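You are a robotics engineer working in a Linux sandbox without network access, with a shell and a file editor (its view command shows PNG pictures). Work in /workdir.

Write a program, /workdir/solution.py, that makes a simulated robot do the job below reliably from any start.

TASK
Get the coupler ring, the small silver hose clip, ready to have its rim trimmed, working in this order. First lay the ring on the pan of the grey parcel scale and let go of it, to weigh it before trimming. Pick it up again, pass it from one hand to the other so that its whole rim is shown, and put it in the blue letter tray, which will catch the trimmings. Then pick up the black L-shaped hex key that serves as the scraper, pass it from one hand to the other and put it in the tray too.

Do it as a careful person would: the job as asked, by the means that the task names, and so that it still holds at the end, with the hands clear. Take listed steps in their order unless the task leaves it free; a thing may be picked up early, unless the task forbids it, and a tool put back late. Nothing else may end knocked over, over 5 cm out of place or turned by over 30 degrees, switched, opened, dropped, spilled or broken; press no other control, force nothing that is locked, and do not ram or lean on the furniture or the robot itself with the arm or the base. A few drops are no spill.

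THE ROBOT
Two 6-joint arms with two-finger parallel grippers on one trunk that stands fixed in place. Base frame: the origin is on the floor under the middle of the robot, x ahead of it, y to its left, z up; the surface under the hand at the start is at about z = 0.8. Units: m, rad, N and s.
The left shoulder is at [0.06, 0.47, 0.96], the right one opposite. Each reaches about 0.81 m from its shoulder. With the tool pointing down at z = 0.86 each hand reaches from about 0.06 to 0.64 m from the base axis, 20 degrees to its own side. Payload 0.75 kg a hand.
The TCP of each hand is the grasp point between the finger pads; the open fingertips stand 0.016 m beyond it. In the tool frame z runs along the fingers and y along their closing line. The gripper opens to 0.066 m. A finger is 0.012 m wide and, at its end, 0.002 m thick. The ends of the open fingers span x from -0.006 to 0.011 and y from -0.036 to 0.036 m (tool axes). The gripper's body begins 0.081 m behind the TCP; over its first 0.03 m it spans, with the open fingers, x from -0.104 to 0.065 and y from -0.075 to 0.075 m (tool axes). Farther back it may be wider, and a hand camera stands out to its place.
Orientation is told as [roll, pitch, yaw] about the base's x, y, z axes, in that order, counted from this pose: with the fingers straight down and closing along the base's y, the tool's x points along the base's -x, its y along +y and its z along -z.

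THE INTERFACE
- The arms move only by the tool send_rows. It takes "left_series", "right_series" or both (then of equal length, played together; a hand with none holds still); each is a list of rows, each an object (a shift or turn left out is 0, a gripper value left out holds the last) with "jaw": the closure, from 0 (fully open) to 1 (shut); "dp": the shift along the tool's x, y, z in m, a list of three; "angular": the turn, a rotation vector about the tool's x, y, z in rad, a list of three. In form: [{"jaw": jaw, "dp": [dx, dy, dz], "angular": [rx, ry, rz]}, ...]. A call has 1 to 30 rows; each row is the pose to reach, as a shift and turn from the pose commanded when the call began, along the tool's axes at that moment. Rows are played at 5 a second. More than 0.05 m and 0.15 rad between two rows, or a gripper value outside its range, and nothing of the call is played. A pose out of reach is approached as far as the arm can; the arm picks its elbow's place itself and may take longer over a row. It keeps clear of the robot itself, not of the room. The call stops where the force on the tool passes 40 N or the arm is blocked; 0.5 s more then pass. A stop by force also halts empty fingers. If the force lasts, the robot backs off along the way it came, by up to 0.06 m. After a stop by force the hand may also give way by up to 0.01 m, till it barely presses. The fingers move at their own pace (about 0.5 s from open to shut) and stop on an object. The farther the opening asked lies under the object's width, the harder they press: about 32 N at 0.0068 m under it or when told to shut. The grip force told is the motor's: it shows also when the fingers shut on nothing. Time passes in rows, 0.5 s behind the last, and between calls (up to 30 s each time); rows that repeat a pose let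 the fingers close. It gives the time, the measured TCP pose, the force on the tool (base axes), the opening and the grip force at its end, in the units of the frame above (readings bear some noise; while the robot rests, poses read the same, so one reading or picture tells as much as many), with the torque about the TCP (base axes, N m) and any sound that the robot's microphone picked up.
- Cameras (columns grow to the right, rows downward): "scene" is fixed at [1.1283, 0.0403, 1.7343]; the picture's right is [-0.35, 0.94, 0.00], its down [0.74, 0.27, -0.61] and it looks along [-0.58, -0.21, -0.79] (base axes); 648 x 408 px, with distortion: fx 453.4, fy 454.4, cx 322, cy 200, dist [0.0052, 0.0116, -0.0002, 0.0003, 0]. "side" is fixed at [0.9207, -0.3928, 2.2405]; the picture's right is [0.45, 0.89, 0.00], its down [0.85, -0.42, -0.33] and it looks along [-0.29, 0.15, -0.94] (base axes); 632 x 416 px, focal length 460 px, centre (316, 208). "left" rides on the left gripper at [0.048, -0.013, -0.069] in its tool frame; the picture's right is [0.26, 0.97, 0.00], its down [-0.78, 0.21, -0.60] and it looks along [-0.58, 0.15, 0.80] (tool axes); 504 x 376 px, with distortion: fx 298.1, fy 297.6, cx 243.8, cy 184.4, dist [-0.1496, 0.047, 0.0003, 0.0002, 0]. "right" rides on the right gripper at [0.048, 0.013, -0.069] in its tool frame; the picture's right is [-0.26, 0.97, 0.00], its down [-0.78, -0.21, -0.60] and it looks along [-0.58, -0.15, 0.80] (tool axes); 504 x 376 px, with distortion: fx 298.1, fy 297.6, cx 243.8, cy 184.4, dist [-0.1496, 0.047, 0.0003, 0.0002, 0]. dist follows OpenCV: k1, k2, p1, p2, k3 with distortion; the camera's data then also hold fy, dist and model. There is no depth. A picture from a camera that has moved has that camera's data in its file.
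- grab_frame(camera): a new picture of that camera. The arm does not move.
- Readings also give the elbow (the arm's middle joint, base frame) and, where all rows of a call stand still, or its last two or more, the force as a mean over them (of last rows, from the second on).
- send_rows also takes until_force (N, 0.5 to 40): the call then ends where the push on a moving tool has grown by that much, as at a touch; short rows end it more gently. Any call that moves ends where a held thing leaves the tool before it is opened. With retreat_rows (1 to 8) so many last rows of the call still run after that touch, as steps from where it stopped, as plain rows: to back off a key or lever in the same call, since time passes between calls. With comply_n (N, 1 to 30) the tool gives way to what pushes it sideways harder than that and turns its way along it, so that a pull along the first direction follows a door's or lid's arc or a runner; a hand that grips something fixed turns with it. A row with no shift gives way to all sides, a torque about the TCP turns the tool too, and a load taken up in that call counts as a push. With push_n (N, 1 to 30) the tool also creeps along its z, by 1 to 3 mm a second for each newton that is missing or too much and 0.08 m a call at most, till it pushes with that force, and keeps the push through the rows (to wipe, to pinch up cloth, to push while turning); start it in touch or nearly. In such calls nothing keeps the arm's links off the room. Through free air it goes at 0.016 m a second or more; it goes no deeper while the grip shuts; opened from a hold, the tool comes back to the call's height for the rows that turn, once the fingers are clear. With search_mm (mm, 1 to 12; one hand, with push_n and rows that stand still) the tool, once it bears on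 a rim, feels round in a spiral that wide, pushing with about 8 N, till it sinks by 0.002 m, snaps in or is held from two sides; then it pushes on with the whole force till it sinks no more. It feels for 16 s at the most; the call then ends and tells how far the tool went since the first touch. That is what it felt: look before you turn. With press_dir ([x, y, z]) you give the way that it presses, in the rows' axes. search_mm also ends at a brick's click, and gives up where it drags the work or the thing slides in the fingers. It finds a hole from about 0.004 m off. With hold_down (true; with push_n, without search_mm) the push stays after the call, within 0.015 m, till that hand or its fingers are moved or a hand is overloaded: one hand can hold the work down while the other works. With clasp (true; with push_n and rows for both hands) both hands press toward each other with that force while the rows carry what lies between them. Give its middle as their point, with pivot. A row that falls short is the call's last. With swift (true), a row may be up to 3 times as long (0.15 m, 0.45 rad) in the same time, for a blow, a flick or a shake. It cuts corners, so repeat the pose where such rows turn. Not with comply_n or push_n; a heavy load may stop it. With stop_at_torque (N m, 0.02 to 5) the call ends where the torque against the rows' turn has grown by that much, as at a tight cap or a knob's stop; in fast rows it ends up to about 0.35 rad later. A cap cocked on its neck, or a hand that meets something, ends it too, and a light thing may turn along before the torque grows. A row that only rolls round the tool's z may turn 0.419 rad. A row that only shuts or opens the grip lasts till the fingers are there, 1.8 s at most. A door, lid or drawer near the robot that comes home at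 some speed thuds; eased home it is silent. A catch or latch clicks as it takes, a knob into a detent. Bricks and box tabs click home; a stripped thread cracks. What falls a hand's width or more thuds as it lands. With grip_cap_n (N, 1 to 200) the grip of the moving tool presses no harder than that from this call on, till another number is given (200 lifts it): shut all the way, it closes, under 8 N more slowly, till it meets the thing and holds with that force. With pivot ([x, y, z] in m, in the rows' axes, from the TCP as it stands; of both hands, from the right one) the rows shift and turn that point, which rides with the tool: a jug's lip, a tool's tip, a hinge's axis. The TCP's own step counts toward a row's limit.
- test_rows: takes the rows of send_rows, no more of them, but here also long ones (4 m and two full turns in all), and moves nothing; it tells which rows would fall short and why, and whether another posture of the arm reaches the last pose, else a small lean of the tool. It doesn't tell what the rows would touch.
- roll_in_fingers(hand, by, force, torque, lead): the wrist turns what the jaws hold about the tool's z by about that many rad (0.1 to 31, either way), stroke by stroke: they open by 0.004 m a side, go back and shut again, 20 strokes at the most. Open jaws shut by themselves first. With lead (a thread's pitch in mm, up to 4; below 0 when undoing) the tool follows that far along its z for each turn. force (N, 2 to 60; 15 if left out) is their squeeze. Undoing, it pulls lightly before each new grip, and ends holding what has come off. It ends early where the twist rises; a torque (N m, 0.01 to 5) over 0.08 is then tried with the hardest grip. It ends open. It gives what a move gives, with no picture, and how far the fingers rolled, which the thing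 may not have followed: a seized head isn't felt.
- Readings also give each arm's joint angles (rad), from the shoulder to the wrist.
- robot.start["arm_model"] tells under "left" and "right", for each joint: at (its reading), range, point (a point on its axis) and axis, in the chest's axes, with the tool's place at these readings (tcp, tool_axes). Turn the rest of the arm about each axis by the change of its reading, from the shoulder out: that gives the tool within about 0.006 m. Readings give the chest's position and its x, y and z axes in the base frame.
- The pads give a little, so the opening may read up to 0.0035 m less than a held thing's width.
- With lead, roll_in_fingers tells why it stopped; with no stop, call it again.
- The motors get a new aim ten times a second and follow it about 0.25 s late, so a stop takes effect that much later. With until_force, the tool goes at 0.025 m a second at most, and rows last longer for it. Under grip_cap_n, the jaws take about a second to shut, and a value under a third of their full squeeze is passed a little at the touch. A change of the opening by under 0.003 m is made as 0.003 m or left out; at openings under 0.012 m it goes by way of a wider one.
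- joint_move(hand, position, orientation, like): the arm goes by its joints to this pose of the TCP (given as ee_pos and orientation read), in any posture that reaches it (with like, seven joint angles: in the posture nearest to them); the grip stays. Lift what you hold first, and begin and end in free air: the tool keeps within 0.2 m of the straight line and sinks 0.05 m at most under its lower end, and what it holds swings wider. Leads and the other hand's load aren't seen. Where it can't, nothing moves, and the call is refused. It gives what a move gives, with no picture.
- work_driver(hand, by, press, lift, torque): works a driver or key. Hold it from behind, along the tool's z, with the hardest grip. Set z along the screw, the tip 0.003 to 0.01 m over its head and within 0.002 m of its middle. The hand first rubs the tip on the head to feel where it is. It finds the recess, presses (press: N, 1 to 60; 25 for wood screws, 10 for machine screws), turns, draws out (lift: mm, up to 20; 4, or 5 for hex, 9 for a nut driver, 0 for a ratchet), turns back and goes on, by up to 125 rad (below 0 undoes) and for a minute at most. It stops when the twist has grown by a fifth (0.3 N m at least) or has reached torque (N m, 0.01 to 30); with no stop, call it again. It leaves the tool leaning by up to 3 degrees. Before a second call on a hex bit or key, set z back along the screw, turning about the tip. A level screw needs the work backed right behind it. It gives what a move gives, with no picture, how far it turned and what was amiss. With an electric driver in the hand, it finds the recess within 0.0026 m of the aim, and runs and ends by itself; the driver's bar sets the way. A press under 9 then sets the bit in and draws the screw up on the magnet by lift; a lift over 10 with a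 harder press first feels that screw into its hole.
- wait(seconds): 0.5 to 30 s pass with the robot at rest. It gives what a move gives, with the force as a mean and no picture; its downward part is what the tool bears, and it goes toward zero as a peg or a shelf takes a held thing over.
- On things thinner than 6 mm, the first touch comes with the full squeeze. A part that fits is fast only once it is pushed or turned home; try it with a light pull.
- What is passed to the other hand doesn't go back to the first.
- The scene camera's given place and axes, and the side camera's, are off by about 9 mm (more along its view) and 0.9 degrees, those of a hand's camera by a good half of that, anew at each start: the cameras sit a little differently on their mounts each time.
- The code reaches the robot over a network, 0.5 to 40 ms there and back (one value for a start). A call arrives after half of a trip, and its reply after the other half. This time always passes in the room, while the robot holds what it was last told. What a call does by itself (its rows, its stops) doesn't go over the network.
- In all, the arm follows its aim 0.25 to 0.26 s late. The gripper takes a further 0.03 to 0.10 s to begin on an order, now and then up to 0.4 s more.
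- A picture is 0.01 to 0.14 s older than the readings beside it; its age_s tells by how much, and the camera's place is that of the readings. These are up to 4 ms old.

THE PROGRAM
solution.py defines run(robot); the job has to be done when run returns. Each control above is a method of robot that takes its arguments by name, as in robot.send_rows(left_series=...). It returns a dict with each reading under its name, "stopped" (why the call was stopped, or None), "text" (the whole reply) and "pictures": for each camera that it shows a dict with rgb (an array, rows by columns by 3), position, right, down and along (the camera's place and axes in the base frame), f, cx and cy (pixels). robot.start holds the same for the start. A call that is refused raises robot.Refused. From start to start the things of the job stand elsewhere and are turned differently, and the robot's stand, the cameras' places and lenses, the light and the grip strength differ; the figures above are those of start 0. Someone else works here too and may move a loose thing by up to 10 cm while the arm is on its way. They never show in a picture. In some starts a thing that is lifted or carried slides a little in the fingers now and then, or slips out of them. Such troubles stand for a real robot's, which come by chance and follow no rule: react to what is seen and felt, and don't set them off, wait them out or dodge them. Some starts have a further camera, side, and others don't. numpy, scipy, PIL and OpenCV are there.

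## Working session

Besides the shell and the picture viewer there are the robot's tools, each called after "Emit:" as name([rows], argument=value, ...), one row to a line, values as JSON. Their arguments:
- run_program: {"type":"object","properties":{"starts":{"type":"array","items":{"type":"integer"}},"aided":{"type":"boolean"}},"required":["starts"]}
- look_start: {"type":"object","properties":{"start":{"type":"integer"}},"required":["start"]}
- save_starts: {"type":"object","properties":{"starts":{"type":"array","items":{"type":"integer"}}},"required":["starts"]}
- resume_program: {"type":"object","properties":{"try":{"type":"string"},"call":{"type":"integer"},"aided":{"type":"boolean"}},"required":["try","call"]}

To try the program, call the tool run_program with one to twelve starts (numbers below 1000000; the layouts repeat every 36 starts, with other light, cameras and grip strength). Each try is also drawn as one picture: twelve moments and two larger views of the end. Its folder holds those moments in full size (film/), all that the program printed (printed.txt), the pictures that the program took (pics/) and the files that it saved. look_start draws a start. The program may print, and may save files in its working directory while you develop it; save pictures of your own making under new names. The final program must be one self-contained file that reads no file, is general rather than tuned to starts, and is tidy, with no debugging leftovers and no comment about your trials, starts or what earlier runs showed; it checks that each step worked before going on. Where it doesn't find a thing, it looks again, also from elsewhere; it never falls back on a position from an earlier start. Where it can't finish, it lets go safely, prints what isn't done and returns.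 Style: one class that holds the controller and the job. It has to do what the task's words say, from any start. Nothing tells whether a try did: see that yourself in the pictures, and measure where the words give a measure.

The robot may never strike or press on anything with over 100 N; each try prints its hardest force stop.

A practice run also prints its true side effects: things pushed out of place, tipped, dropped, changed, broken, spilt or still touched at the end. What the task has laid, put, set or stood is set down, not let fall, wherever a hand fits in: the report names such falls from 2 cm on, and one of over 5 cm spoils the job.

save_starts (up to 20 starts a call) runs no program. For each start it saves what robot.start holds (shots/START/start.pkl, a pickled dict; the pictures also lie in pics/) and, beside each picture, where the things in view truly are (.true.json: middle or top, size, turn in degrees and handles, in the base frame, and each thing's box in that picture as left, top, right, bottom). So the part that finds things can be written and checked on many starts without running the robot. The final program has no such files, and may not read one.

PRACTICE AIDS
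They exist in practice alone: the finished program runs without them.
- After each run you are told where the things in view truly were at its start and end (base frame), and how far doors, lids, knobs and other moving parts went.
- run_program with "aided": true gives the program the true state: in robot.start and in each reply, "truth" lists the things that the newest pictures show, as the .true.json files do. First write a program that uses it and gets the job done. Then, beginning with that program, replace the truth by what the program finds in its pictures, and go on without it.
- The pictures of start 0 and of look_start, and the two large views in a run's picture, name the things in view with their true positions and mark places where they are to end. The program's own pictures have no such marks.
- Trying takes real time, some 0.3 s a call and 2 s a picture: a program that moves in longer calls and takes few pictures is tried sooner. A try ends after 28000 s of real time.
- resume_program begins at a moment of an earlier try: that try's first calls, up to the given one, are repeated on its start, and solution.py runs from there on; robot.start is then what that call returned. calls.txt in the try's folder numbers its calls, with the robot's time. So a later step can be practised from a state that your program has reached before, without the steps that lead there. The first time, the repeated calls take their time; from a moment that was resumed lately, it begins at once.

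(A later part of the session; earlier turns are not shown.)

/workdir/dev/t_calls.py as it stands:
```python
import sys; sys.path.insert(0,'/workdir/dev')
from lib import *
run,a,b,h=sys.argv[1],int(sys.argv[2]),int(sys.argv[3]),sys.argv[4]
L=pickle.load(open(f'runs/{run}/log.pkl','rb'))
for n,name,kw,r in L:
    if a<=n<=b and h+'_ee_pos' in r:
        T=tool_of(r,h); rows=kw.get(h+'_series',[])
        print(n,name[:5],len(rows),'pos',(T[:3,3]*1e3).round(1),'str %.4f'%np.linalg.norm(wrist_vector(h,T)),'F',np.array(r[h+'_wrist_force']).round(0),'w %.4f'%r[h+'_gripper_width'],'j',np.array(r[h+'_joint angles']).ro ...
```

```bash
cd /workdir; cat src/e_job.py
```

```text
# ---------------------------------------------------------------- the controller and the job

class RingAndKeyJob:
    """Drives the two arms through the job. A step that goes wrong raises RuntimeError and is tried again."""

    def __init__(self, robot):
        self.robot = robot
        self.ring, self.key, self.scale, self.tray = describe_things()
        self.tool, self.opening, self.upward_force, self.mount = {}, {}, {}, {}
        self.read(robot.start)
        self.aim = dict(self.tool)
        self.lag = {hand: JOINT_LAG.copy() for hand in HANDS}
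        self.held = dict.fromkeys(HANDS)
        self.in_hand = dict.fromkeys(HANDS)
        self.camera_on_tool = {hand: np.linalg.inv(self.tool[hand]) @ make_view(robot.start["pictures"][hand]).pose
                               for hand in HANDS}
        self.scene_error = np.zeros(3)

    # ---- the job

    def run(self):
        steps = [("getting ready", self.get_ready),
                 ("weighing the ring", self.weigh_ring),
                 ("passing the ring and putting it in the tray", lambda: self.deliver(self.ring)),
                 ("passing the key and putting it in the tray", lambda: self.deliver(self.key)),
                 ("checking the tray", self.check_tray)]
        while steps and self.attempt(*steps[0]):
            print("Done:", steps.pop(0)[0])
        self.attempt("clearing the hands", self.clear_hands)
        if steps:
            print("Not done:", "; ".join(name for name, _ in steps))

    def attempt(self, name, step):
        for number in range(ATTEMPTS):
            try:
                if number:
                    self.recover(afresh=number % 3 == 0)
                step()
                return True
            except (RuntimeError, ValueError, cv2.error, self.robot.Refused) as trouble:
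                print(f"Trouble in {name}: {trouble}")
            if max(self.ring.searches, self.key.searches) >= SEARCHES:
                break
        return False

    def get_ready(self):
        for hand in HANDS:
            self.take_aim(hand)
            self.calibrate(hand)
        scene = make_view(self.robot.start["pictures"]["scene"])
        self.first_sight(self.scale, scene, [0.42, 0.0], (0.2, 0.5))
        self.first_sight(self.tray, scene, [0.65, 0.0], (0.25, 0.45))
        self.survey(self.nearest_hand(self.tray.pose[:3, 3]), self.tray)
        self.survey(OTHER[self.tray.surveyor], self.scale)
        for thing in (self.ring, self.key):
            thing.pose = self.scene_guesses(scene, thing)[0]

    def weigh_ring(self):
        ring = self.ring
        hand = self.holder(ring)
        if hand is None:
            self.find(ring)
            giver = OTHER[min(HANDS, key=lambda h: self.plan_place(h, ring, self.tray).cost)]
            plans = {h: self.plan_place(h, ring, self.scale) for h in HANDS}
            hand = min(HANDS, key=lambda h: plans[h].cost + min(2 * self.plan_grip(h, ring).cost, TOO_COSTLY)
                       + (h != giver) * 0.4 * TOO_COSTLY)
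            self.survey(hand, self.scale)
            self.fetch(hand, ring, tilt=min(self.plan_place(hand, ring, self.scale).tilt, 0.6))
        self.put(hand, ring, self.scale)
        self.read(self.robot.wait(seconds=3))

    def deliver(self, thing):
        if self.holder(thing) is None:
            self.find(thing)
            if thing.receiver and self.plan_grip(thing.receiver, thing).cost < TOO_COSTLY:
                self.pick_up(thing.receiver, thing)
            elif thing.receiver and self.lies_in(thing, self.tray):
                return
            else:
                receiver = min(HANDS, key=lambda h: 2 * self.plan_place(h, thing, self.tray).cost
                               + min(self.plan_grip(OTHER[h], thing, for_passing=True).cost, TOO_COSTLY))
                self.survey(receiver, self.tray)
                thing.receiver = None
                self.fetch(OTHER[receiver], thing, for_passing=True)
        if self.holder(thing) != thing.receiver:
            self.hand_over(self.holder(thing), thing)
        self.put(thing.receiver, thing, self.tray)

    def check_tray(self):
        for thing in (self.ring, self.key):
            if self.holder(thing) is None:
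                self.find(thing)
            if self.holder(thing) or not self.lies_in(thing, self.tray):
                self.deliver(thing)

    def recover(self, afresh):
        """After trouble the hands draw back; to begin afresh, they also lay down what they hold."""
        for hand in HANDS:
            if self.held[hand] is None:
                self.set_opening(hand, min(self.opening[hand] + 0.016, FULL_OPENING))
                self.withdraw(hand)
        for hand in HANDS:
            if self.held[hand]:
                self.withdraw(hand)
                if afresh:
                    self.set_aside(hand, self.held[hand], hand)

    def clear_hands(self):
        for hand in HANDS:
            if self.held[hand]:
                self.set_aside(hand, self.held[hand], hand)
            self.park(hand)

    # ---- picking up, passing and setting down

    def fetch(self, hand, thing, tilt=0.0, for_passing=False):
        """Gets the thing into the hand; where it lies awkwardly for that, it is first laid better."""
        if self.plan_grip(hand, thing, for_passing).cost > TOO_COSTLY:
            mover = min(HANDS, key=lambda h: self.plan_grip(h, thing).cost + (h != hand) * TOO_COSTLY / 2)
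            self.pick_up(mover, thing)
            self.set_aside(mover, thing, hand)
            self.find(thing)
        self.pick_up(hand, thing, tilt, for_passing)

    def pick_up(self, hand, thing, tilt=0.0, for_passing=False):
        self.make_room(hand)
        plan = self.plan_grip(hand, thing, for_passing, tilt)
        standoffs = [0.1, 0.04, 0.014]
        for _ in range(8):
            if plan.cost > 3 * TOO_COSTLY:
                raise RuntimeError(f"the {hand} hand can't get at the {thing.name}")
            if not standoffs:
                break
            standoff = standoffs[0]
            self.set_opening(hand, FULL_OPENING if standoff > 0.02 else thing.opening)
            back = UP + 0.25 * plan.pose[:3, 0] - 0.6 * plan.pose[:3, 2] * [1, 1, 0]
            self.move(hand, shifted(plan.pose, standoff * back), 0.005 + 0.05 * standoff)
            self.look_closer(hand, thing, standoff)
            before, plan = plan, self.plan_grip(hand, thing, for_passing, tilt, plan.pose if standoff < 0.1 else None)
            if angle_between(before.pose, plan.pose) > 0.25 and standoff < 0.1:
                standoffs = [0.04, 0.014]
            elif distance(before.pose, plan.pose) < 0.004 + 0.4 * standoff:
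                standoffs.pop(0)
        else:
            raise RuntimeError(f"the {hand} hand doesn't settle over the {thing.name}")
        self.touch_down(hand, plan.pose, 0.012, -0.001)
        if self.tool[hand][2, 3] > plan.pose[2, 3] + 0.011:
            raise RuntimeError(f"the {hand} hand met something above the {thing.name}")
        self.grasp(hand, thing, np.linalg.inv(plan.pose) @ thing.pose)
        if plan.pose[0, 3] < CARRY_X - 0.02:
            # Things are carried over the table and not along its edge.
            self.move(hand, shifted(plan.pose, 0.045 * UP), 0.015)
            over_table = pose_of([CARRY_X, plan.pose[1, 3], CARRY_Z], plan.pose[:3, :3])
            self.move(hand, pulled_in(hand, over_table, EASY_STRETCH), 0.02)
        self.withdraw(hand)
        self.look_at_hold(hand)

    def tip_over(self, ring):
        """Pushes a ring that stands on its edge over with the fingertips, the way that has most room."""
        middle, axis = self.lying(ring, ring.pose)[:3, 3], unit(ring.pose[:3, 2] * [1, 1, 0])
        options = []
        for hand, way in product(HANDS, (axis, -axis)):
            turns = grid(span(np.pi, np.pi / 8), span(0.45, 0.15))
            rotations = np.array([tool_rotation(yaw_of(way) + turned, tilt) for turned, tilt in turns])
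            starts = pose_of(middle - 0.045 * way + 0.018 * UP - rotations @ [PAD_MIDDLE, 0, TIP_Z], rotations)
            costs = 4 * np.sin(turns[:, 0]) ** 2 + (turns[:, 1] / 0.3) ** 2 + strain(hand, shifted(starts, 0.07 * way))
            plan = self.best_plan(hand, ring, starts, costs, middle[2] - ring.height / 2, 0.016)
            room = min(beside for beside, top in self.obstacles(middle + 0.03 * way, ring) if top > middle[2] - 0.003)
            options.append((plan.cost + min(excess(0.05 - room, 0.01), 20), hand, way, plan.pose))
        cost, hand, way, start = min(options, key=lambda option: option[0])
        if cost < 3 * TOO_COSTLY:
            self.make_room(hand)
            self.set_opening(hand, 0.016)
            for goal in (shifted(start, 0.07 * UP), start, shifted(start, 0.07 * way)):
                self.move(hand, goal, 0.006)
            self.withdraw(hand)
            ring.pose, ring.laid = self.lying(ring, shifted(ring.pose, 0.025 * way)), False

    def hand_over(self, giver, thing):
        receiver = OTHER[giver]
        pitch = np.clip(self.plan_place(receiver, thing, self.tray).tilt, 0.2, 0.4)
        self.set_opening(receiver, FULL_OPENING)
        self.make_room(giver)
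        for _ in range(3):
            offered, grip = self.plan_meeting(giver, thing, pitch)
            self.move(giver, offered, 0.015)
            if self.look_at_hold(giver) < 0.2:
                break
        else:
            raise RuntimeError(f"the {thing.name} keeps turning in the {giver} hand")
        seen = self.tool[giver] @ self.in_hand[giver]
        self.move(receiver, seen @ grip @ pose_of([0.02, 0, -0.13]), 0.03)
        swing, roll = (0.2, 0.0) if thing is self.ring else (0.0, KEY_ROLL)
        seen = self.watch(receiver, seen, grip @ pose_of([0.02, 0, -0.085]), 0.04, swing, 4 * roll)
        if thing is self.key:
            # How the key is pitched in the fingers shows only from aside.
            asides = [twist(x=angle) @ grip @ pose_of([0.02, 0, -0.075]) for angle in (-0.45, 0.45)]
            aside = min(asides, key=lambda stance: 100 * (seen @ stance)[0, 3] + strain(receiver, seen @ stance))
            seen = self.watch(receiver, seen, aside, 0.018, 0.4, roll, (0.06, 0.15, 0.015))
        seen = self.watch(receiver, seen, grip @ pose_of([0, 0, -0.04]), 0.018, swing, roll)
        for _ in range(3):
            seen = self.watch(receiver, seen, grip, 0.008, swing, 0.0)
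            if distance(seen @ grip, self.tool[receiver]) < 0.003:
                break
        self.grasp(receiver, thing, np.linalg.inv(self.tool[receiver]) @ seen)
        self.held[giver], thing.receiver = None, receiver
        self.set_opening(giver, FULL_OPENING)
        self.withdraw(giver)
        self.park(giver)

    def put(self, hand, thing, box):
        """Sets the held thing down on the scale or in the tray and sees that it lies there."""
        self.make_room(hand)
        self.track(box)
        self.set_down(hand, thing, box)
        meant = middle_of(thing)
        box_pose = self.measure(self.find(thing), box)
        if not self.lies_in(thing, box, box_pose):
            miss = meant - middle_of(thing)
            if box_pose is not None and np.linalg.norm(miss) < 0.04:
                box.pose = shifted(box.pose, ((box_pose - box.pose)[:3, 3] + miss) * [1, 1, 0])
            raise RuntimeError(f"the {thing.name} hasn't come to lie in its place at the {box.name}")

    def set_aside(self, hand, thing, for_hand):
        self.make_room(hand)
        self.set_down(hand, thing, None, for_hand)

    def set_down(self, hand, thing, box, for_hand=None):
        for _ in range(3):
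            plan = self.plan_place(hand, thing, box, for_hand)
            if plan.cost > 3 * TOO_COSTLY:
                raise RuntimeError(f"the {hand} hand can't reach a place for the {thing.name}")
            self.move(hand, shifted(plan.pose, 0.09 * UP), 0.02)
            if self.look_at_hold(hand) < 0.15:
                break
        self.touch_down(hand, plan.pose, 0.025, 0.005)
        if self.tool[hand][2, 3] > plan.pose[2, 3] + 0.019:
            raise RuntimeError(f"the {hand} hand met something on its way down")
        self.held[hand], thing.laid = None, True
        thing.pose = self.lying(thing, self.tool[hand] @ self.in_hand[hand])
        self.set_opening(hand, min(self.opening[hand] + 0.016, FULL_OPENING))
        self.withdraw(hand)

    def grasp(self, hand, thing, in_hand):
        for _ in range(3):
            if self.set_opening(hand, 0.0):
                break
        if not thing.widths[0] < self.opening[hand] < thing.widths[1]:
            raise RuntimeError(f"the {hand} hand shut to {self.opening[hand]:.4f} m, so not on the {thing.name}")
        self.held[hand], self.in_hand[hand], thing.laid, thing.roll = thing, in_hand, False, 0.0

    def holder(self, thing):
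        return next((hand for hand in HANDS if self.held[hand] is thing), None)

    def check_hold(self, hand):
        thing = self.held[hand]
        if thing and self.opening[hand] < thing.widths[0] * 0.8:
            self.held[hand], thing.pose = None, self.lying(thing, self.tool[hand] @ self.in_hand[hand])
            self.read(self.robot.wait(seconds=2))
            raise RuntimeError(f"the {thing.name} slipped out of the {hand} hand")

    # ---- planning

    def nearest_hand(self, point):
        return min(HANDS, key=lambda hand: np.linalg.norm(point - SHOULDER[hand]))

    def surface_at(self, points):
        height = np.full(np.shape(points)[:-1], TABLE_Z)
        for box in (self.scale, self.tray):
            height = np.where(beyond(box.pose, box.size[:2] / 2, points) < 0, TABLE_Z + box.floor, height)
        return height

    def lying(self, thing, pose):
        """The pose that the thing takes when it lies flat below this one."""
        pose = levelled(pose, to_base(pose, thing.middle))
        return shifted(pose, (self.surface_at(to_base(pose, thing.middle)) + thing.height / 2 - pose[2, 3]) * UP)

    def lies_in(self, thing, box, box_pose=None):
        inner = (box.pose if box_pose is None else box_pose) @ box.middle
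        return beyond(inner, box.inner, middle_of(thing)) < -0.015

    def obstacles(self, points, apart_from):
        """For all that stands up from the table: how far the points are beside it, and its top."""
        yield points[..., 0] - PLATE_EDGE, PLATE_Z
        yield beyond(self.scale.pose, SCALE_SIZE[:2] / 2, points), TABLE_Z + SCALE_SIZE[2]
        button = to_base(self.scale.pose, TARE_BUTTON)
        yield level_distance(points, button) - 0.012, button[2] + 0.006
        yield np.abs(beyond(self.tray.pose, TRAY_SIZE[:2] / 2 - 0.003, points)) - 0.003, TABLE_Z + TRAY_SIZE[2]
        for thing in (self.ring, self.key):
            if thing is not apart_from and thing.pose is not None and self.holder(thing) is None:
                body = to_base(self.lying(thing, thing.pose), thing.body)
                yield cKDTree(body[:, :2]).query(points[..., :2])[0] - 0.003, body[:, 2].max()
< truncated lines 294-497 >
...x)
        slant = SLANTS[thing.searches % len(SLANTS)]
        for pose in self.scene_guesses(self.look("scene"), thing)[:3]:
            yield to_base(pose, thing.middle), slant
        spots = grid([0.25, 0.4, 0.55, 0.7], span(0.4, 0.2), [TABLE_Z])
        yield from product(spots[level_distance(spots, last).argsort()], [slant])

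    def find(self, thing):
        """Finds a thing with a hand's camera and sees that it lies flat; gives the view that shows it."""
        fit = self.search(thing)
        for _ in range(2):
            if abs(thing.pose[2, 2]) < 0.7:
                self.tip_over(thing)
                fit = self.search(thing)
        return fit.view

    def search(self, thing):
        """A faint sight is looked at once more, and is taken only if the whole search shows nothing better."""
        visited, doubtful = [], []
        for spot, slant in self.search_spots(thing):
            for _ in range(2):
                visited.append(spot)
                fit = self.sight(self.look_down(spot, slant), thing, spot)
                if fit.quality > thing.sure:
                    thing.pose, thing.searches = fit.pose, 0
                    return fit
                if fit.quality > thing.faint and near(fit.place, [spot]):
                    doubtful.append(fit)
                if fit.quality < thing.faint or near(fit.place, visited):
                    break
                spot = fit.place
        thing.searches += 1
        if not doubtful:
            raise RuntimeError(f"the {thing.name} isn't to be seen")
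        fit = max(doubtful, key=lambda fit: fit.quality * 0.6 ** near(fit.place, thing.doubted))
        thing.pose, thing.laid = fit.pose, False
        thing.doubted.append(fit.place)
        return fit

    def look_down(self, spot, slant):
        """A view of a spot by the hand whose camera best gets to the slant asked for."""
        spot, options = np.r_[spot[:2], self.surface_at(spot)], []
        in_tray = beyond(self.tray.pose, TRAY_INNER_HALF, spot) < 0
        for hand, (height, cost) in product(HANDS, ((0.24, 0), (0.31, 2))):
            heading, camera = yaw_of(spot - SHOULDER[hand]), self.camera_on_tool[hand][:3, 3]
            angles = grid(heading + span(2.4, 0.3), span(0.75, 0.15))
            rotations = np.array([tool_rotation(*heading_and_tilt) for heading_and_tilt in angles])
            eyes = spot - rotations @ [-0.37 * height, 0, height]
            poses = pose_of(eyes - rotations @ camera, rotations)
            costs = (cost + strain(hand, poses) + excess(level_distance(unit(eyes - spot), slant), 0.25)
                     + in_tray * excess(beyond(self.tray.pose, TRAY_INNER_HALF, eyes), 0.02)
                     + excess(0.16 - to_base(poses, BODY_POINTS)[..., 0].min(1), 0.02)
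                     + angle_between(poses, self.tool[hand]) + 5 * distance(self.tool[hand], pose_of(spot)))
            options.append((costs.min(), hand, poses[costs.argmin()]))
        _, hand, pose = min(options, key=lambda option: option[0])
        self.make_room(hand)
        self.withdraw(hand)
        self.set_opening(hand, FULL_OPENING)
        self.move(hand, pose, 0.03)
        return self.look(hand)

    def sight(self, view, thing, spot):
        """The best fit of a thing that lies about a spot; where it was last laid, a fit counts double."""
        by_scale = beyond(self.scale.pose, SCALE_SIZE[:2] / 2, spot) < 0.03
        floors = [TABLE_Z, TABLE_Z + self.scale.floor] if by_scale else [TABLE_Z]
        planes, fits = [pose_of([*spot[:2], floor + thing.height / 2]) for floor in floors], []
        for finder in thing.finders:
            flat = finder is thing.finders[0]
            spread = [0.01, 0.01, 0.008] + [0.03 if flat else 0.12] * 2 + [0.1]
            for pose, score in (found for plane in planes for found in finder(view, plane, (0.2, 0.2), 4)):
                fit = fit_outline(view, thing.outline, pose, spread, (4, 2, 2), thing.edges)
                fit.view, fit.place = view, to_base(fit.pose, thing.middle)
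                fit.quality = all_round(view, fit) if thing is self.ring else score * fit.support * fit.shown
                fit.quality *= 1 + flat * thing.laid * near(fit.place, [middle_of(thing)])
                fit.quality *= fit.place[0] > PLATE_EDGE - 0.015
                fits.append(fit)
            fit = max(fits, key=lambda fit: fit.quality)
            if fit.quality > thing.sure:
                break
        if thing is self.ring:
            fit.pose = housing_turn(view, fit.pose)
        return fit

    def look_closer(self, hand, thing, standoff):
        """Measures a lying thing anew from a hand that hovers over it."""
        view = self.look(hand)
        lying = self.lying(thing, thing.pose)
        expected = shifted(lying, to_base(thing.pose, thing.pivot) - to_base(lying, thing.pivot))
        if thing is self.key or standoff > 0.05:
            expected[2, 3] = lying[2, 3]
        fit = refit(view, thing, [expected], 0.006 + 0.38 * standoff, (0.04, 0.04, 0.1))
        if fit.support < thing.borne_out - 0.07 * (standoff < 0.05) or fit.shown < 0.25:
            raise RuntimeError(f"the {thing.name} is no longer where it was")
        thing.pose = housing_turn(view, fit.pose, 0.02) if thing is self.ring else fit.pose

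    def swung(self, hand, pose, most):
        """Poses of a held thing that may have swung about the line between the pads, the given one first."""
        pads = np.linalg.inv(self.in_hand[hand]) @ pose_of([PAD_MIDDLE, 0, TIP_Z - 0.005])
        return [pose @ pads @ twist(y=angle) @ np.linalg.inv(pads) for angle in nearest_first(most, 0.2)]

    def look_at_hold(self, hand):
        """Measures how the ring lies in the hand, and tells how far it has turned there.

        The key, black before black fingers, can only be measured by the other hand.
        """
        if self.held[hand] is not self.ring:
            return 0.0
        ring, before, view = self.ring, self.in_hand[hand], self.look(hand)
        fit = refit(view, ring, self.swung(hand, self.tool[hand] @ before, 1.4), 0.009, (0.06, 0.06, 0.06))
        if fit.support > ring.borne_out + 0.09 and fit.shown > 0.25:
            self.in_hand[hand] = np.linalg.inv(self.tool[hand]) @ fit.pose
        return angle_between(before, self.in_hand[hand])

    def watch(self, receiver, seen, stance, slack, swing, roll, tilts=None):
        """Moves the receiver to a stance, given in the frame of the offered thing, and measures the thing from there.

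        The thing may have swung about the pads and rolled about its x axis; the roll is kept apart from its pose.
        """
        giver = OTHER[receiver]
        thing = self.held[giver]
        if np.abs(joints_for(receiver, seen @ stance) - joints_for(receiver, self.tool[receiver])).max() > 2:
            raise RuntimeError(f"the {receiver} arm would have to swing round to get at the {thing.name}")
        self.move(receiver, seen @ stance, 0.3 * slack)
        view = self.look(receiver)
        image = thin_lines(view, to_base(seen, thing.middle)) if thing is self.key else None
        options = list(product(thing.roll + nearest_first(roll, KEY_ROLL), self.swung(giver, seen, swing)))
        guesses = [pose @ twist(x=angle) for angle, pose in options]
        fit = refit(view, thing, guesses, slack, tilts or thing.tilts, image)
        if fit.support < thing.borne_out:
            raise RuntimeError(f"the {receiver} hand doesn't see the {thing.name} in the other hand")
        thing.roll = options[fit.choice][0]
        return fit.pose @ twist(x=-thing.roll)

    # ---- moving

    def read(self, reply):
        for hand in HANDS:
            rotation = Rotation.from_euler("xyz", reply[f"{hand}_orientation"]).as_matrix() @ FINGERS_DOWN
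            self.tool[hand] = pose_of(reply[f"{hand}_ee_pos"], rotation)
            self.opening[hand] = reply[f"{hand}_gripper_width"]
            self.upward_force[hand] = reply[f"{hand}_wrist_force"][2]

    def take_aim(self, hand):
        """Sets the commanded pose to the measured one, so that rows start from a known pose."""
        aim = self.tool[hand]
        angles = Rotation.from_matrix(aim[:3, :3] @ FINGERS_DOWN).as_euler("xyz")
        self.aim[hand] = aim
        self.read(self.robot.joint_move(hand=hand, position=aim[:3, 3].tolist(), orientation=angles.tolist()))

    def play(self, hand, aims, **row_extras):
        """Sends tool aims as rows, and tells whether all were played in full."""
        for first in range(0, len(aims), 20):
            steps = np.linalg.inv(self.aim[hand]) @ np.array(aims[first:first + 20])
            rows = [dict(dp=step[:3, 3].tolist(), angular=rotation_vector(step[:3, :3]).tolist(), **row_extras)
                    for step in steps]
            reply = self.robot.send_rows(**{f"{hand}_series": rows})
            self.read(reply)
            self.aim[hand] = self.aim[hand] @ steps[-1]
            cut_short = reply["stopped"] or "out of reach" in reply["text"]
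            if cut_short:
                self.take_aim(hand)
            for holder in HANDS:
                self.check_hold(holder)
            if cut_short:
                return False
        return True

    def set_opening(self, hand, opening):
        if opening and abs(opening - self.opening[hand]) < 0.002:
            return True
        return self.play(hand, [self.aim[hand]], jaw=float(1 - opening / FULL_OPENING))

    def drive(self, hand, goal):
        """One move to the goal, with each joint's aim leading it by the lag that it showed last."""
        path, lag = self.clear_path(hand, goal), self.lag[hand]
        rising, moving = path[-1] > path[-12], np.ptp(path, axis=0) > 0.002
        lead = np.where(np.gradient(path, axis=0) > 0, lag[0], lag[1])
        lead[-6:] = np.where(rising, lag[0], lag[1])
        aims = rows_along(self.aim[hand], [pose_for(hand, joints) for joints in
                                           np.minimum(path + np.where(moving, lead, lag.mean(0)), JOINT_TOPS)])
        played = self.play(hand, aims + aims[-1:])
        if played and stretch_of(hand, self.tool[hand]) < 0.595:
            joints = joints_for(hand, self.tool[hand])
            went = joints - path[0]
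            one_way = np.ptp(path, axis=0) < np.abs(path[-1] - path[0]) + 0.001
            rose = np.where(one_way & (np.abs(went) > 0.002), went > 0, rising)
            telling = moving & (one_way | (np.abs(path[-1] - path[-12]) > 0.005))
            lag += 0.7 * (joints_for(hand, self.aim[hand]) - joints - lag) * (telling & [rose, ~rose])
            lag[:] = np.clip(lag, JOINT_LAG - LAG_SPREAD, JOINT_LAG + LAG_SPREAD)
        return played

    def move(self, hand, goal, tolerance):
        """Goes to the goal, or as near as the arm reaches, over all that is in the way."""
        goal = pulled_in(hand, goal)
        for _ in range(4):
            tool = self.tool[hand]
            if distance(tool, goal) < tolerance and angle_between(tool, goal) < 0.015 + 5 * tolerance:
                return
            if not self.drive(hand, goal) and distance(self.tool[hand], goal) > tolerance + 0.01:
                # In an arm that is nearly straight, the joints' friction alone reads as a great force.
                if stretch_of(hand, self.tool[hand]) < 0.57:
                    raise RuntimeError(f"the {hand} arm was stopped on its way")

    def clear_path(self, hand, goal):
        """The joint path to a goal, arched where the hand would pass close over something."""
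        path = joint_path(hand, self.tool[hand], goal)
        if distance(self.tool[hand], goal) < 0.08 and angle_between(self.tool[hand], goal) < 0.35:
            return path
        poses = np.array([pose_for(hand, joints) for joints in path])
        load = [to_base(self.in_hand[hand], self.held[hand].body)] if self.held[hand] else []
        points = to_base(poses, np.vstack([BODY_POINTS, finger_points(self.opening[hand])] + load))
        short = TABLE_Z + 0.03 - points[..., 2].min(1)
        for beside, top in self.obstacles(points, None):
            short = np.maximum(short, np.where(beside < 0.03, top + 0.025 - points[..., 2], -1).max(1))
        arch = np.sin(np.linspace(0, np.pi, len(path)))
        lift = np.clip((short / np.maximum(arch, 0.3))[6:-6].max(), 0, 0.08)
        arched = [pulled_in(hand, shifted(pose, lift * up * UP)) for pose, up in zip(poses, arch)]
        return joints_for(hand, np.array(arched)) if lift else path

    def touch_down(self, hand, goal, start, ease):
        """Lowers the hand from a height over the goal till it no longer follows its aim, and eases off."""
        self.drive(hand, pulled_in(hand, shifted(goal, start * UP)))
        joints = joints_for(hand, self.aim[hand])
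        joints[1] = joints_for(hand, self.tool[hand])[1] + min(self.lag[hand][1, 1], 0.01)
        aim, pressed, free_force = pose_for(hand, joints), 0.0, np.inf
        while True:
            tool = self.tool[hand]
            if tool[2, 3] < goal[2, 3] - 0.025:
                raise RuntimeError(f"the {hand} hand found no surface")
            gain = 0.6 if pressed < 0.003 else 0.0
            aside = (pulled_in(hand, shifted(goal, (tool - goal)[2, 3] * UP)) - tool)[:3, 3]
            righting = turn(*gain * rotation_vector(goal[:3, :3] @ tool[:3, :3].T))
            aim = pose_of(aim[:3, 3] + gain * aside - DOWN_STEP * UP, righting @ aim[:3, :3])
            aim = pulled_in(hand, aim, MAX_STRETCH + 0.002)
            if not self.play(hand, rows_along(self.aim[hand], [aim])):
                aim = self.aim[hand]
            sunk = tool[2, 3] - self.tool[hand][2, 3]
            if sunk > 0.6 * DOWN_STEP and sunk > pressed / 2:
                pressed, free_force = 0.0, self.upward_force[hand]
                continue
            pressed += DOWN_STEP - sunk
            enough = 0.009 if self.tool[hand][2, 3] < goal[2, 3] + 0.008 else 0.02
            firm = min(free_force + 7, 22) if pressed > 0.005 else 25
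            if pressed > enough or (pressed > 0.003 and self.upward_force[hand] > firm):
                break
        self.play(hand, [shifted(self.aim[hand], (pressed + ease) * UP)])

    def withdraw(self, hand):
        """Draws the hand away from what it worked at: up from the table, or back from the other hand."""
        tool = self.tool[hand]
        if tool[2, 2] > -0.55:
            self.move(hand, tool @ pose_of([0, 0, -0.07]), 0.02)
        elif tool[2, 3] < LOW_Z:
            self.move(hand, pulled_in(hand, pose_of([*tool[:2, 3], CARRY_Z], tool[:3, :3]), EASY_STRETCH), 0.015)

    def parking_pose(self, hand):
        return pose_of([0.25, SIDE[hand] * 0.44, 1.03], tool_rotation(-SIDE[hand] * 0.2))

    def park(self, hand):
        if self.tool[hand][2, 3] < LOW_Z:
            self.withdraw(hand)
        self.move(hand, self.parking_pose(hand), 0.04)

    def make_room(self, hand):
        self.park(OTHER[hand])


def run(robot):
    RingAndKeyJob(robot).run()
```

```bash
cd /workdir; sed -n 290,500p src/e_job.py
```

```text
        for thing in (self.ring, self.key):
            if thing is not apart_from and thing.pose is not None and self.holder(thing) is None:
                body = to_base(self.lying(thing, thing.pose), thing.body)
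                yield cKDTree(body[:, :2]).query(points[..., :2])[0] - 0.003, body[:, 2].max()

    def best_plan(self, hand, thing, poses, costs, floors, opening, load=np.zeros((0, 3))):
        """The cheapest tool pose over surfaces at these heights, with the arm's strain and all that is in the way."""
        costs = costs + strain(hand, poses)
        kept = np.argsort(costs)[:6000]
        poses, costs, floors = poses[kept], costs[kept], np.broadcast_to(floors, costs.shape)[kept]
        points, laid = to_base(poses, np.vstack([BODY_POINTS, finger_points(opening)])), to_base(poses, load)
        laid[..., 2] = floors[:, None]
        points = np.concatenate([points, laid], axis=1)
        gap = points[:, :len(BODY_POINTS), 2].min(1) - floors + 0.004
        for beside, top in self.obstacles(points, thing):
            gap = np.where(top > floors + 0.003, np.minimum(gap, np.maximum(beside, points[..., 2] - top).min(1)), gap)
        costs = costs + excess(0.025 - gap, 0.008) + excess(0.006 - gap, 0.0015)
        pose = poses[costs.argmin()]
        return SimpleNamespace(pose=pose, cost=costs.min(), tilt=np.arcsin(-pose[2, 0]))

    def plan_grip(self, hand, thing, for_passing=False, tilt=0.0, like=None):
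        """The best grip on a lying thing; like is a tool pose whose turn should be kept."""
        lying = self.lying(thing, thing.pose)
        poses, costs = ring_grips(lying) if thing is self.ring else key_grips(lying, for_passing)
        costs = costs + excess(tilt + np.arcsin(poses[:, 2, 0]), 0.1) * (tilt > 0)
        if like is not None:
            costs += np.minimum(15 * angle_between(poses, like), 5) + 50 * level_distance(poses[:, :3, 3], like[:3, 3])
        plan = self.best_plan(hand, thing, poses, costs, lying[2, 3] - thing.height / 2, thing.opening)
        plan.pose = shifted(plan.pose, to_base(thing.pose, thing.pivot) - to_base(lying, thing.pivot))
        return plan

    def plan_place(self, hand, thing, box, for_hand=None):
        """The best tool pose for setting a thing down on a box or, with no box, anywhere handy for for_hand.

        For a thing that the hand doesn't hold yet, it takes a grip at whatever tilt suits the place.
        """
        holds, spots = self.held[hand] is thing, self.spots_for(hand, box)
        heading = yaw_of(spots.mean(0) - SHOULDER[hand])
        steepest = 0.95 if box is self.scale else 0.65
        reserved = self.key_place() if holds and thing is self.ring and box is self.tray else None
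        options = []
        for turned, tilt in product(span(2.4, 0.2), np.arange(-0.35, steepest, 0.07)):
            rotation = tool_rotation(heading + turned, tilt)
            in_hand = self.in_hand[hand] if holds else self.likely_hold(thing, tilt)
            load = to_base(in_hand, thing.body)
            slant = np.arccos(min(abs((rotation @ in_hand[:3, 2])[2]), 1.0))
            if holds and slant > 0.6 and abs(tilt) > 0.04:
                continue
            lowest = (np.vstack([load, finger_points(0.004)[:4]]) @ rotation.T)[:, 2].min()
            tools = pose_of(spots - rotation @ [PAD_MIDDLE, 0, TIP_Z] * [1, 1, 0] - lowest * UP, rotation)
            body = to_base(tools, load)
            cost = (tilt / 0.35) ** 2 + 0.1 * turned ** 2 + min((slant / 0.2) ** 2, 10)
            if box:
                outside = beyond(box.pose @ box.middle, box.inner, body).max(1)
                cost = cost + excess(outside + 0.04, 0.018) + excess(outside + 0.002, 0.002)
            else:
                cost = cost + self.aside_cost(hand, for_hand, body, to_base(tools @ in_hand, [thing.pivot])[:, 0])
            if reserved is not None:
                cost = cost + np.minimum(excess(0.03 - reserved.query(body[..., :2])[0].min(1), 0.008), 15)
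            options.append((tools, cost, spots[:, 2]))
        poses, costs, floors = map(np.concatenate, zip(*options))
        load = to_base(self.in_hand[hand], thing.body) if holds else np.zeros((0, 3))
        return self.best_plan(hand, thing, poses, costs, floors, thing.widths[1] + 0.008, load)

    def spots_for(self, hand, box):
        """The spots on a box or, with no box, on the table that a hand has a chance of reaching."""
        if box:
            step = 0.008 if box is self.scale else 0.012
            spots = to_base(box.pose @ box.middle, grid(span(box.inner[0], step), span(box.inner[1], step), [0.0]))
        else:
            spots = grid(np.arange(0.25, 0.55, 0.025), span(0.4, 0.025), [0.0])
        reach = level_distance(spots, SHOULDER[hand])
        spots = spots[reach < max(reach.min() + 0.1, 0.63)]
        spots[:, 2] = self.surface_at(spots)
        return spots

    def aside_cost(self, hand, for_hand, bodies, pivots):
        """The cost of laying a thing aside at these places: on level ground, outside the tray, in for_hand's reach."""
        middles = bodies.mean(1, keepdims=True)
        ground = self.surface_at(middles + 1.5 * (bodies - middles))
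        unfit = (np.ptp(ground, axis=1) > 0) | (beyond(self.tray.pose, TRAY_SIZE[:2] / 2, pivots) < 0.05)
        reach, way = level_distance(pivots, SHOULDER[for_hand]), level_distance(pivots, self.tool[hand][:3, 3])
        return (100 * unfit + 4 * (ground[:, 0] > TABLE_Z) + excess(reach - 0.56, 0.02) + 5 * way
                + excess(0.26 - bodies[..., 0].min(1), 0.01))

    def key_place(self):
        """The part of the tray that the key and the fingers that bring it will take up."""
        plan = min((self.plan_place(hand, self.key, self.tray) for hand in HANDS), key=lambda plan: plan.cost)
        body = to_base(self.likely_hold(self.key, plan.tilt), self.key.body)
        return cKDTree(to_base(plan.pose, np.vstack([body, finger_points(self.key.opening)[:8]]))[:, :2])

    def likely_hold(self, thing, tilt):
        """Where a thing will lie in a hand that takes it square, pitched by this tilt."""
        return np.linalg.inv(pitched_grip(thing, taking_grips(thing)[0], tilt))

    def plan_meeting(self, giver, thing, pitch):
        """The giver's pose for the hand-over, and the grip that the receiver is to take."""
        receiver, options = OTHER[giver], []
        for taking in taking_grips(thing):
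            in_giver = self.in_hand[giver] @ taking
            crossing = np.degrees(np.arccos(min(abs(in_giver[1, 1]), 1.0)))
            if in_giver[2, 2] > 0:
                continue
            cost, grip = 0.0, pitched_grip(thing, taking, pitch)
            if thing is self.ring:
                cost = (np.interp(housing_angle(np.eye(4), taking[:3, 1]), [0, 15, 45, 58], [3, 6, 6, 0])
                        + excess(75 - crossing, 12) + excess(58 - crossing, 3))
            for yaw in span(0.5, 0.25):
                square = turn(z=SIDE[giver] * np.pi / 2 + yaw) @ turn(y=np.pi / 2) @ turn(z=np.pi)
                pose = pose_of(MEETING_POINT, square) @ np.linalg.inv(taking)
                offered = pose @ np.linalg.inv(self.in_hand[giver])
                roll = joints_for(giver, offered)[5] - joints_for(giver, self.tool[giver])[5]
                strains = strain(giver, offered) + strain(receiver, pose @ grip)
                cramped = excess(0.3 - to_base(offered, BODY_POINTS)[:, 0].min(), 0.05)
                options.append((cost + strains + cramped + 4 * yaw ** 2 + 0.1 * abs(roll), offered, grip))
        return min(options, key=lambda option: option[0])[1:]

    # ---- looking

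    def look(self, camera):
        picture = self.robot.grab_frame(camera=camera)["pictures"][camera]
        if camera not in HANDS:
            return make_view(picture)
        self.tool[camera] = make_view(picture).pose @ np.linalg.inv(self.camera_on_tool[camera])
        view = make_view(picture, self.mount[camera])
        mask_fingers(view, self.tool[camera], self.opening[camera])
        return view

    def calibrate(self, hand):
        """Finds how the hand's camera sits on its mount from where it shows the fingers."""
        self.set_opening(hand, FULL_OPENING)
        for _ in range(3):
            picture = self.robot.grab_frame(camera=hand)["pictures"][hand]
            tool = make_view(picture).pose @ np.linalg.inv(self.camera_on_tool[hand])
            fit = camera_mount(picture, tool, self.opening[hand])
            if fit.support > 0.7:
                self.mount[hand] = fit.mount
                return
            self.drive(hand, shifted(self.tool[hand], [0.03, SIDE[hand] * 0.04, 0.0]))
        raise RuntimeError(f"the {hand} camera doesn't show the fingers clearly")

    def first_sight(self, box, scene, centre, half):
        """Finds the scale or the tray in the scene camera's picture, if need be with the arms drawn aside."""
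        for _ in range(2):
            fit = find_box(scene, box, centre, half)
            fit = find_box(scene, box, fit.pose[:2, 3], (0.1, 0.1))
            if fit.support > 0.45:
                box.pose = box.in_scene = self.standing(box, scene, fit.pose)
                return
            for hand in HANDS:
                self.drive(hand, self.parking_pose(hand))
            scene = self.look("scene")
        raise RuntimeError(f"the {box.name} isn't to be seen")

    def standing(self, box, view, pose):
        pose = display_behind(view, pose) if box is self.scale else pose
        return pose_of([*pose[:2, 3], TABLE_Z], turn(z=yaw_of(pose[:3, 0])))

    def track(self, box):
        """Follows the scale or the tray with the scene camera, in case it has been moved."""
        scene, spread = self.look("scene"), [0.002] * 3 + [0.01] * 3
        stayed = fit_outline(scene, box.outline, box.in_scene, spread, (3, 2), box.edges, box.image(scene))
        if stayed.support < 0.6:
            fit = find_box(scene, box, box.in_scene[:2, 3], (0.14, 0.14))
            if fit.support > max(stayed.support + 0.15, 0.5):
                now = self.standing(box, scene, fit.pose)
                box.pose, box.in_scene = shifted(now, box.pose[:3, 3] - box.in_scene[:3, 3]), now
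                box.surveyor = None

    def measure(self, view, box):
        """The pose of the scale or the tray in a hand camera's view, or None if it isn't clear."""
        fit = find_box(view, box, box.pose[:2, 3], (0.085, 0.085), yaw_of(box.pose[:3, 0]) + span(0.12, 0.04), 0.04)
        return fit.pose if fit.support > 0.55 and fit.shown > 0.3 else None

    def survey(self, hand, box):
        """Measures the place of the scale or the tray with the camera of the hand that is to work there."""
        if box.surveyor == hand:
            return
        self.make_room(hand)
        self.set_opening(hand, FULL_OPENING)
        heading = yaw_of(box.pose[:3, 3] - SHOULDER[hand])
        for turned in (0.0, 0.5, -0.5):
            outlook = box.pose[:3, 3] + turn(z=heading + turned) @ [-0.55 * box.size[0], 0, 0.22]
            self.move(hand, pose_of(outlook, tool_rotation(heading + turned)), 0.02)
            pose = self.measure(self.look(hand), box)
            if pose is not None:
                # The hand isn't turned quite as it reads; the box itself shows by how much.
                place = self.tool[hand][:3, 3] + box.pose[:3, :3] @ -to_local(pose, self.tool[hand][:3, 3])
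                box.pose, box.surveyor = pose_of([*place[:2], TABLE_Z], box.pose[:3, :3]), hand
                self.scene_error = box.pose[:3, 3] - box.in_scene[:3, 3]
                return
            self.track(box)
        raise RuntimeError(f"the {hand} hand's camera doesn't find the {box.name}")

    def scene_guesses(self, scene, thing):
        """Where the scene camera makes out the thing, the likeliest place first."""
        plane = pose_of([0.5, 0.0, TABLE_Z + thing.height / 2])
        poses = [shifted(pose, self.scene_error) for pose, _ in thing.finders[0](scene, plane, (0.38, 0.62), 12)]
        return [pose for pose in poses if to_base(pose, thing.middle)[0] > PLATE_EDGE] or poses

    def search_spots(self, thing):
        """Where to look for a thing, and from where: at its last place, where the scene camera sees it, all over."""
        last = middle_of(thing)
        yield from product([last], SLANTS)
        for hand in HANDS:
            self.park(hand)
        for box in (self.scale, self.tray):
            self.track(box)
        slant = SLANTS[thing.searches % len(SLANTS)]
        for pose in self.scene_guesses(self.look("scene"), thing)[:3]:
            yield to_base(pose, thing.middle), slant
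```

```bash
cd /workdir; cat src/a_geometry.py src/d_grips.py; python3 dev/t_calls.py 017_start43 166 186 right
```

```text
"""Weighs the hose clip, then passes it and the hex key from hand to hand into the letter tray.

Poses are 4x4 matrices in the base frame; units are m, rad, N and s. The fixed camera gives rough
places, and each hand's own camera guides its fingers over the last centimetres.
"""
from itertools import product
from types import SimpleNamespace

import cv2
import numpy as np
from scipy.ndimage import gaussian_filter1d, map_coordinates
from scipy.spatial import cKDTree
from scipy.spatial.transform import Rotation

HANDS = ("left", "right")
OTHER = {"left": "right", "right": "left"}
SIDE = {"left": 1, "right": -1}
UP = np.array([0.0, 0.0, 1.0])

# The arms.
SHOULDER = {"left": np.array([0.06, 0.47, 0.96]), "right": np.array([0.06, -0.47, 0.96])}
UPPER_ARM, FOREARM, WRIST_TO_TCP = 0.3059, 0.3, 0.1997
EASY_STRETCH, MAX_STRETCH = 0.585, 0.6025
FINGERS_DOWN = np.diag([-1.0, 1.0, -1.0])
FULL_OPENING = 0.066
TIP_Z = 0.0166
PAD_X = (-0.00115, 0.00865)
PAD_MIDDLE = 0.0035
PLATE_EDGE, PLATE_Z = 0.178, 0.828
# How far an aim has to lead each joint to move it up (first row) and down against its friction.
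JOINT_LAG = np.array([[0.004, 0.033, 0.012, 0.007, 0.005, 0.004], [-0.003, 0.0, -0.005, -0.006, -0.008, -0.004]])
LAG_SPREAD = np.array([0.005, 0.025, 0.01, 0.008, 0.008, 0.01])
JOINT_TOPS = np.array([np.inf, np.inf, -0.1, 3.03, 2.19, 3.03])

# The things.
TABLE_Z = 0.8
RING_RADIUS, RING_WALL, RING_BAND, RING_HEIGHT = 0.0203, 0.0009, 0.009, 0.012
KEY_LONG, KEY_SHORT, KEY_BEND, KEY_THICK = 0.0925, 0.0335, 0.007, 0.005
SCALE_SIZE = np.array([0.22, 0.17, 0.018])
TRAY_SIZE = np.array([0.343, 0.251, 0.065])
TRAY_FLOOR = 0.004
PAN_MIDDLE, PAN_HALF = np.array([0.018, 0.0, 0.0]), np.array([0.07, 0.073])
TARE_BUTTON = np.array([-0.086, -0.055, 0.018])
TRAY_INNER_HALF = np.array([0.165, 0.12])
KEY_GIVER_AT, KEY_RECEIVER_AT = 0.017, 0.052
KEY_ROLL = np.pi / 6

# Kinds of outline in a picture; sharp edges leave out soft shadows.
DARK_INSIDE, ANY_EDGE, SHARP_EDGE = range(3)

# The job.
MEETING_POINT = np.array([0.42, 0.0, 0.97])
CARRY_X, CARRY_Z, LOW_Z = 0.37, 0.925, 0.91
DOWN_STEP = 0.004
TOO_COSTLY = 30
ATTEMPTS = 12
SEARCHES = 4
# Level parts of the directions from which a spot is looked at.
SLANTS = np.array([[0.0, 0.0], [-0.42, -0.42], [-0.42, 0.42]])


# ---------------------------------------------------------------- geometry

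def unit(vector):
    vector = np.asarray(vector, float)
    return vector / (np.linalg.norm(vector, axis=-1, keepdims=True) + 1e-12)


def turn(x=0.0, y=0.0, z=0.0):
    return Rotation.from_rotvec([x, y, z]).as_matrix()


def rotation_vector(rotation):
    return Rotation.from_matrix(rotation).as_rotvec()


def pose_of(position=(0, 0, 0), rotation=np.eye(3)):
    """One pose, or many from many positions or rotations."""
    pose = np.zeros(np.broadcast_shapes(np.shape(position)[:-1], np.shape(rotation)[:-2]) + (4, 4))
    pose[..., :3, :3], pose[..., :3, 3], pose[..., 3, 3] = rotation, position, 1
    return pose


def twist(x=0.0, y=0.0, z=0.0):
    return pose_of(rotation=turn(x, y, z))


def shifted(pose, shift):
    """The pose moved along the base's axes."""
    return pose_of(pose[..., :3, 3] + shift, pose[..., :3, :3])


def to_base(pose, points):
    origin = pose[:3, 3] if pose.ndim == 2 else pose[:, None, :3, 3]
    return np.asarray(points) @ np.swapaxes(pose[..., :3, :3], -1, -2) + origin


def to_local(pose, points):
    return (np.asarray(points) - pose[:3, 3]) @ pose[:3, :3]


def distance(pose, other):
    return np.linalg.norm(pose[:3, 3] - other[:3, 3])


def level_distance(points, others):
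    return np.linalg.norm(points[..., :2] - others[..., :2], axis=-1)


def near(place, others):
    """How many of the other places lie within a few centimetres of this one, seen from above."""
    return sum(level_distance(place, other) < 0.05 for other in others)


def angle_between(poses, other):
    trace = (poses[..., :3, :3] * other[:3, :3]).sum((-1, -2))
    return np.arccos(np.clip((trace - 1) / 2, -1, 1))


def yaw_of(vector):
    return np.arctan2(vector[1], vector[0])


def levelled(pose, pivot):
    """The pose, turned about a point the shortest way that stands its z axis upright."""
    normal = pose[:3, 2] * np.sign(pose[2, 2])
    rotation = turn(*unit(np.cross(normal, UP)) * np.arccos(min(normal[2], 1.0)))
    return pose_of(pivot + rotation @ (pose[:3, 3] - pivot), rotation @ pose[:3, :3])


def beyond(pose, half, points):
    """How far points lie outside an oblong about a pose; below zero inside it."""
    return (np.abs(to_local(pose, points)[..., :2]) - half).max(-1)


def excess(value, scale):
    """A cost that is zero up to zero and 1 at the scale."""
    return (np.maximum(value, 0) / scale) ** 2


def grid(*axes):
    return np.stack(np.meshgrid(*axes, indexing="ij"), -1).reshape(-1, len(axes))


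def full_turn(degrees):
    return np.radians(np.arange(0, 360, degrees))


def span(half, step):
    count = int(round(half / step))
    return np.arange(-count, count + 1) * step


def nearest_first(half, step):
    return np.array(sorted(span(half, step), key=abs))


# ---------------------------------------------------------------- things and grips

def loose_thing(**traits):
    """The ring or the key: how it looks, how it is held, and what has become of it so far.

    A sight of it is sure, faint or nothing by its quality; a closer fit has to be borne out by the picture.
    """
    return SimpleNamespace(pose=None, receiver=None, laid=False, roll=0.0, doubted=[], searches=0, **traits)


def describe_things():
    """The ring, the key, the scale and the tray; their poses are filled in as they are seen."""
    ring = loose_thing(
        name="ring", outline=ring_outline, edges=SHARP_EDGE, finders=(ring_candidates, tumbled_ring_candidates),
        sure=0.39, faint=0.18, borne_out=0.38, tilts=(0.07, 0.07, 0.1), turns=[0.0],
        middle=np.zeros(3), pivot=np.zeros(3), height=RING_HEIGHT, widths=(0.036, 0.053), opening=FULL_OPENING,
        body=np.vstack([RING_RIMS[::2], [[0, 0, 0], [0.028, 0.014, 0], [0.028, -0.008, 0]]]))
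    key = loose_thing(
        name="key", outline=key_outline, edges=DARK_INSIDE, finders=(key_candidates,),
        sure=0.42, faint=0.11, borne_out=0.43, tilts=(0.06, 0.02, 0.1), turns=span(0.1, 0.05),
        middle=np.array([0.055, 0.008, 0]), pivot=np.array([KEY_GIVER_AT, 0, 0]), height=KEY_THICK,
        widths=(0.002, 0.009), opening=0.024,
        body=np.vstack([key_axis(0.008)[first::2] + (first - 0.5) * KEY_THICK * UP for first in (0, 1)]))
    scale = SimpleNamespace(
        name="scale", outline=scale_outline, edges=ANY_EDGE, image=lambda view: view.light, size=SCALE_SIZE,
        middle=pose_of(PAN_MIDDLE), inner=PAN_HALF, floor=SCALE_SIZE[2], pose=None, in_scene=None, surveyor=None)
    tray = SimpleNamespace(
        name="tray", outline=tray_outline, edges=DARK_INSIDE, image=not_blue, size=TRAY_SIZE,
        middle=np.eye(4), inner=TRAY_INNER_HALF, floor=TRAY_FLOOR, pose=None, in_scene=None, surveyor=None)
    return ring, key, scale, tray


def middle_of(thing):
    return to_base(thing.pose, thing.middle)


def standing_grip(point, height, rotation):
    """The tool pose with its pads about a point at this height over a surface, and its tips on that surface."""
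    slope = np.abs(rotation[2])
    depth = max((height - (PAD_X[1] - PAD_X[0]) / 2 * slope[0]) / slope[2], 0.0)
    return pose_of(point - rotation @ [PAD_MIDDLE, 0, TIP_Z - depth], rotation)


def housing_angle(ring, closing):
    return np.degrees(np.arccos(np.clip(np.abs(closing @ ring[:3, 0]), 0, 1)))


def ring_grips(ring):
    """Grips across the ring with their costs; the best leave the housing just clear, so a second hand fits too."""
    grips, costs = [], []
    for heading, tilt in product(full_turn(8), np.radians(np.arange(-25, 55, 5))):
        grips.append(standing_grip(ring[:3, 3], RING_HEIGHT / 2, tool_rotation(heading, tilt)))
        costs.append(np.interp(housing_angle(ring, grips[-1][:3, 1]), [0, 15, 45, 58, 64, 90], [4, 6, 6, 0, 0, 1.5])
                     + (tilt / 0.35) ** 2 + 0.3 * (tilt < 0))
    return np.array(grips), np.array(costs)


def key_grips(key, for_passing):
    """Grips on the key with their costs; for passing, only those at its straight end.

    The hand leans little to the side, or its upper finger would pass over the key.
    """
    places = [([KEY_GIVER_AT, 0, 0], 0)]
    if not for_passing:
        places += [([x, 0, 0], 0) for x in (0.035, 0.055, 0.072)] + [([KEY_LONG, 0.023, 0], 1)]
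    grips, costs = [], []
    for (point, axis), back, tilt, lean in product(places, (0, np.pi), span(0.44, 0.088), span(0.087, 0.087)):
        rotation = tool_rotation(yaw_of(key[:3, axis]) + back, tilt, lean)
        grips.append(standing_grip(to_base(key, point), KEY_THICK / 2, rotation))
        # A key that points back at the giver would hang before that hand, black on black.
        drawback = excess(-key[:3, 0] @ rotation[:, 2] - 0.08, 0.025) if for_passing else 20 * abs(point[0] - 0.055)
        costs.append((tilt / 0.25) ** 2 + (lean / 0.12) ** 2 + 2.5 * (back > 0) + drawback)
    return np.array(grips), np.array(costs)


def taking_grips(thing):
    """The receiving hand's grips in the thing's frame, square to its plane and from either side of it."""
    if thing.name == "key":
        return [pose_of([KEY_RECEIVER_AT, 0, 0], turn(z=np.pi) @ turn(x=flip)) for flip in (0, np.pi)]
    return [twist(z=roll) @ twist(x=flip) for roll in full_turn(4) for flip in (0, np.pi)]


def pitched_grip(thing, taking, pitch):
    """The receiving tool's pose in the thing's frame for one of the taking grips, pitched about its closing line."""
    on_housing = thing.name == "ring" and housing_angle(np.eye(4), taking[:3, 1]) < 30
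    depth = 0.0065 if thing.name == "ring" else 0.0085
    return pose_of([0.003 * on_housing, 0, 0]) @ taking @ twist(y=-pitch) @ pose_of([-PAD_MIDDLE, 0, depth - TIP_Z])

167 send_ 12 pos [444.9 -33.  916.5] str 0.6017 F [-20. -23.  -4.] w 0.0660 j [0.848 0.998 0.428 0.    1.71  2.311] 
169 send_ 5 pos [443.9 -46.1 853.7] str 0.5802 F [24. 28. -1.] w 0.0660 j [ 0.836  0.923  0.782 -0.002  1.44   2.288] 
171 send_ 1 pos [442.8 -47.4 854.2] str 0.5790 F [-5. -4. -8.] w 0.0241 j [ 0.834  0.918  0.791 -0.002  1.44   2.286] 
172 send_ 4 pos [443.5 -52.  833.3] str 0.5712 F [14. 18. 12.] w 0.0252 j [0.827 0.911 0.874 0.005 1.353 2.267] 
174 send_ 2 pos [443.4 -52.  833.3] str 0.5710 F [12. 17. 12.] w 0.0248 j [0.827 0.908 0.88  0.005 1.349 2.26 ] 
175 send_ 1 pos [443.9 -52.1 832.5] str 0.5692 F [13. 18. 14.] w 0.0248 j [0.826 0.901 0.897 0.007 1.33  2.26 ] 
176 send_ 1 pos [444.8 -52.3 831.3] str 0.5682 F [13. 19. 16.] w 0.0245 j [0.824 0.899 0.906 0.007 1.316 2.258] 
177 send_ 1 pos [445.6 -52.3 830.2] str 0.5676 F [12. 18. 16.] w 0.0245 j [0.824 0.899 0.909 0.007 1.309 2.258] 
178 send_ 1 pos [446.6 -52.5 828.9] str 0.5673 F [ 6. 10. 17.] w 0.0248 j [0.822 0.899 0.913 0.007 1.3   2.258] 
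179 send_ 1 pos [447.5 -52.5 826.9] str 0.5661 F [ 7. 10. 18.] w 0.0245 j [0.82  0.899 0.922 0.007 1.286 2.258] 
180 send_ 1 pos [448.6 -52.2 826.6] str 0.5666 F [ 1.  4. 18.] w 0.0245 j [0.82  0.899 0.922 0.007 1.283 2.257] 
181 send_ 1 pos [450.1 -52.2 826.4] str 0.5665 F [ 6. 11. 22.] w 0.0248 j [0.819 0.899 0.923 0.007 1.274 2.257] 
182 send_ 1 pos [447.6 -52.6 830.6] str 0.5677 F [-9. -5. 11.] w 0.0241 j [0.82  0.897 0.909 0.009 1.304 2.258] 
183 send_ 1 pos [446.7 -52.5 833.8] str 0.5683 F [-7. -9.  1.] w 0.0398 j [0.82  0.895 0.904 0.01  1.314 2.257] 
184 send_ 10 pos [446.  -56.5 903.8] str 0.5841 F [26. 28.  2.] w 0.0398 j [0.819 0.859 0.735 0.005 1.55  2.262] 
185 send_ 3 pos [446.5 -55.4 918.5] str 0.5852 F [-1. -2. -9.] w 0.0398 j [0.819 0.843 0.717 0.007 1.564 2.257] 
186 send_ 1 pos [446.5 -55.3 919. ] str 0.5852 F [12. 11. -4.] w 0.0660 j [0.819 0.841 0.717 0.007 1.564 2.253] 
```

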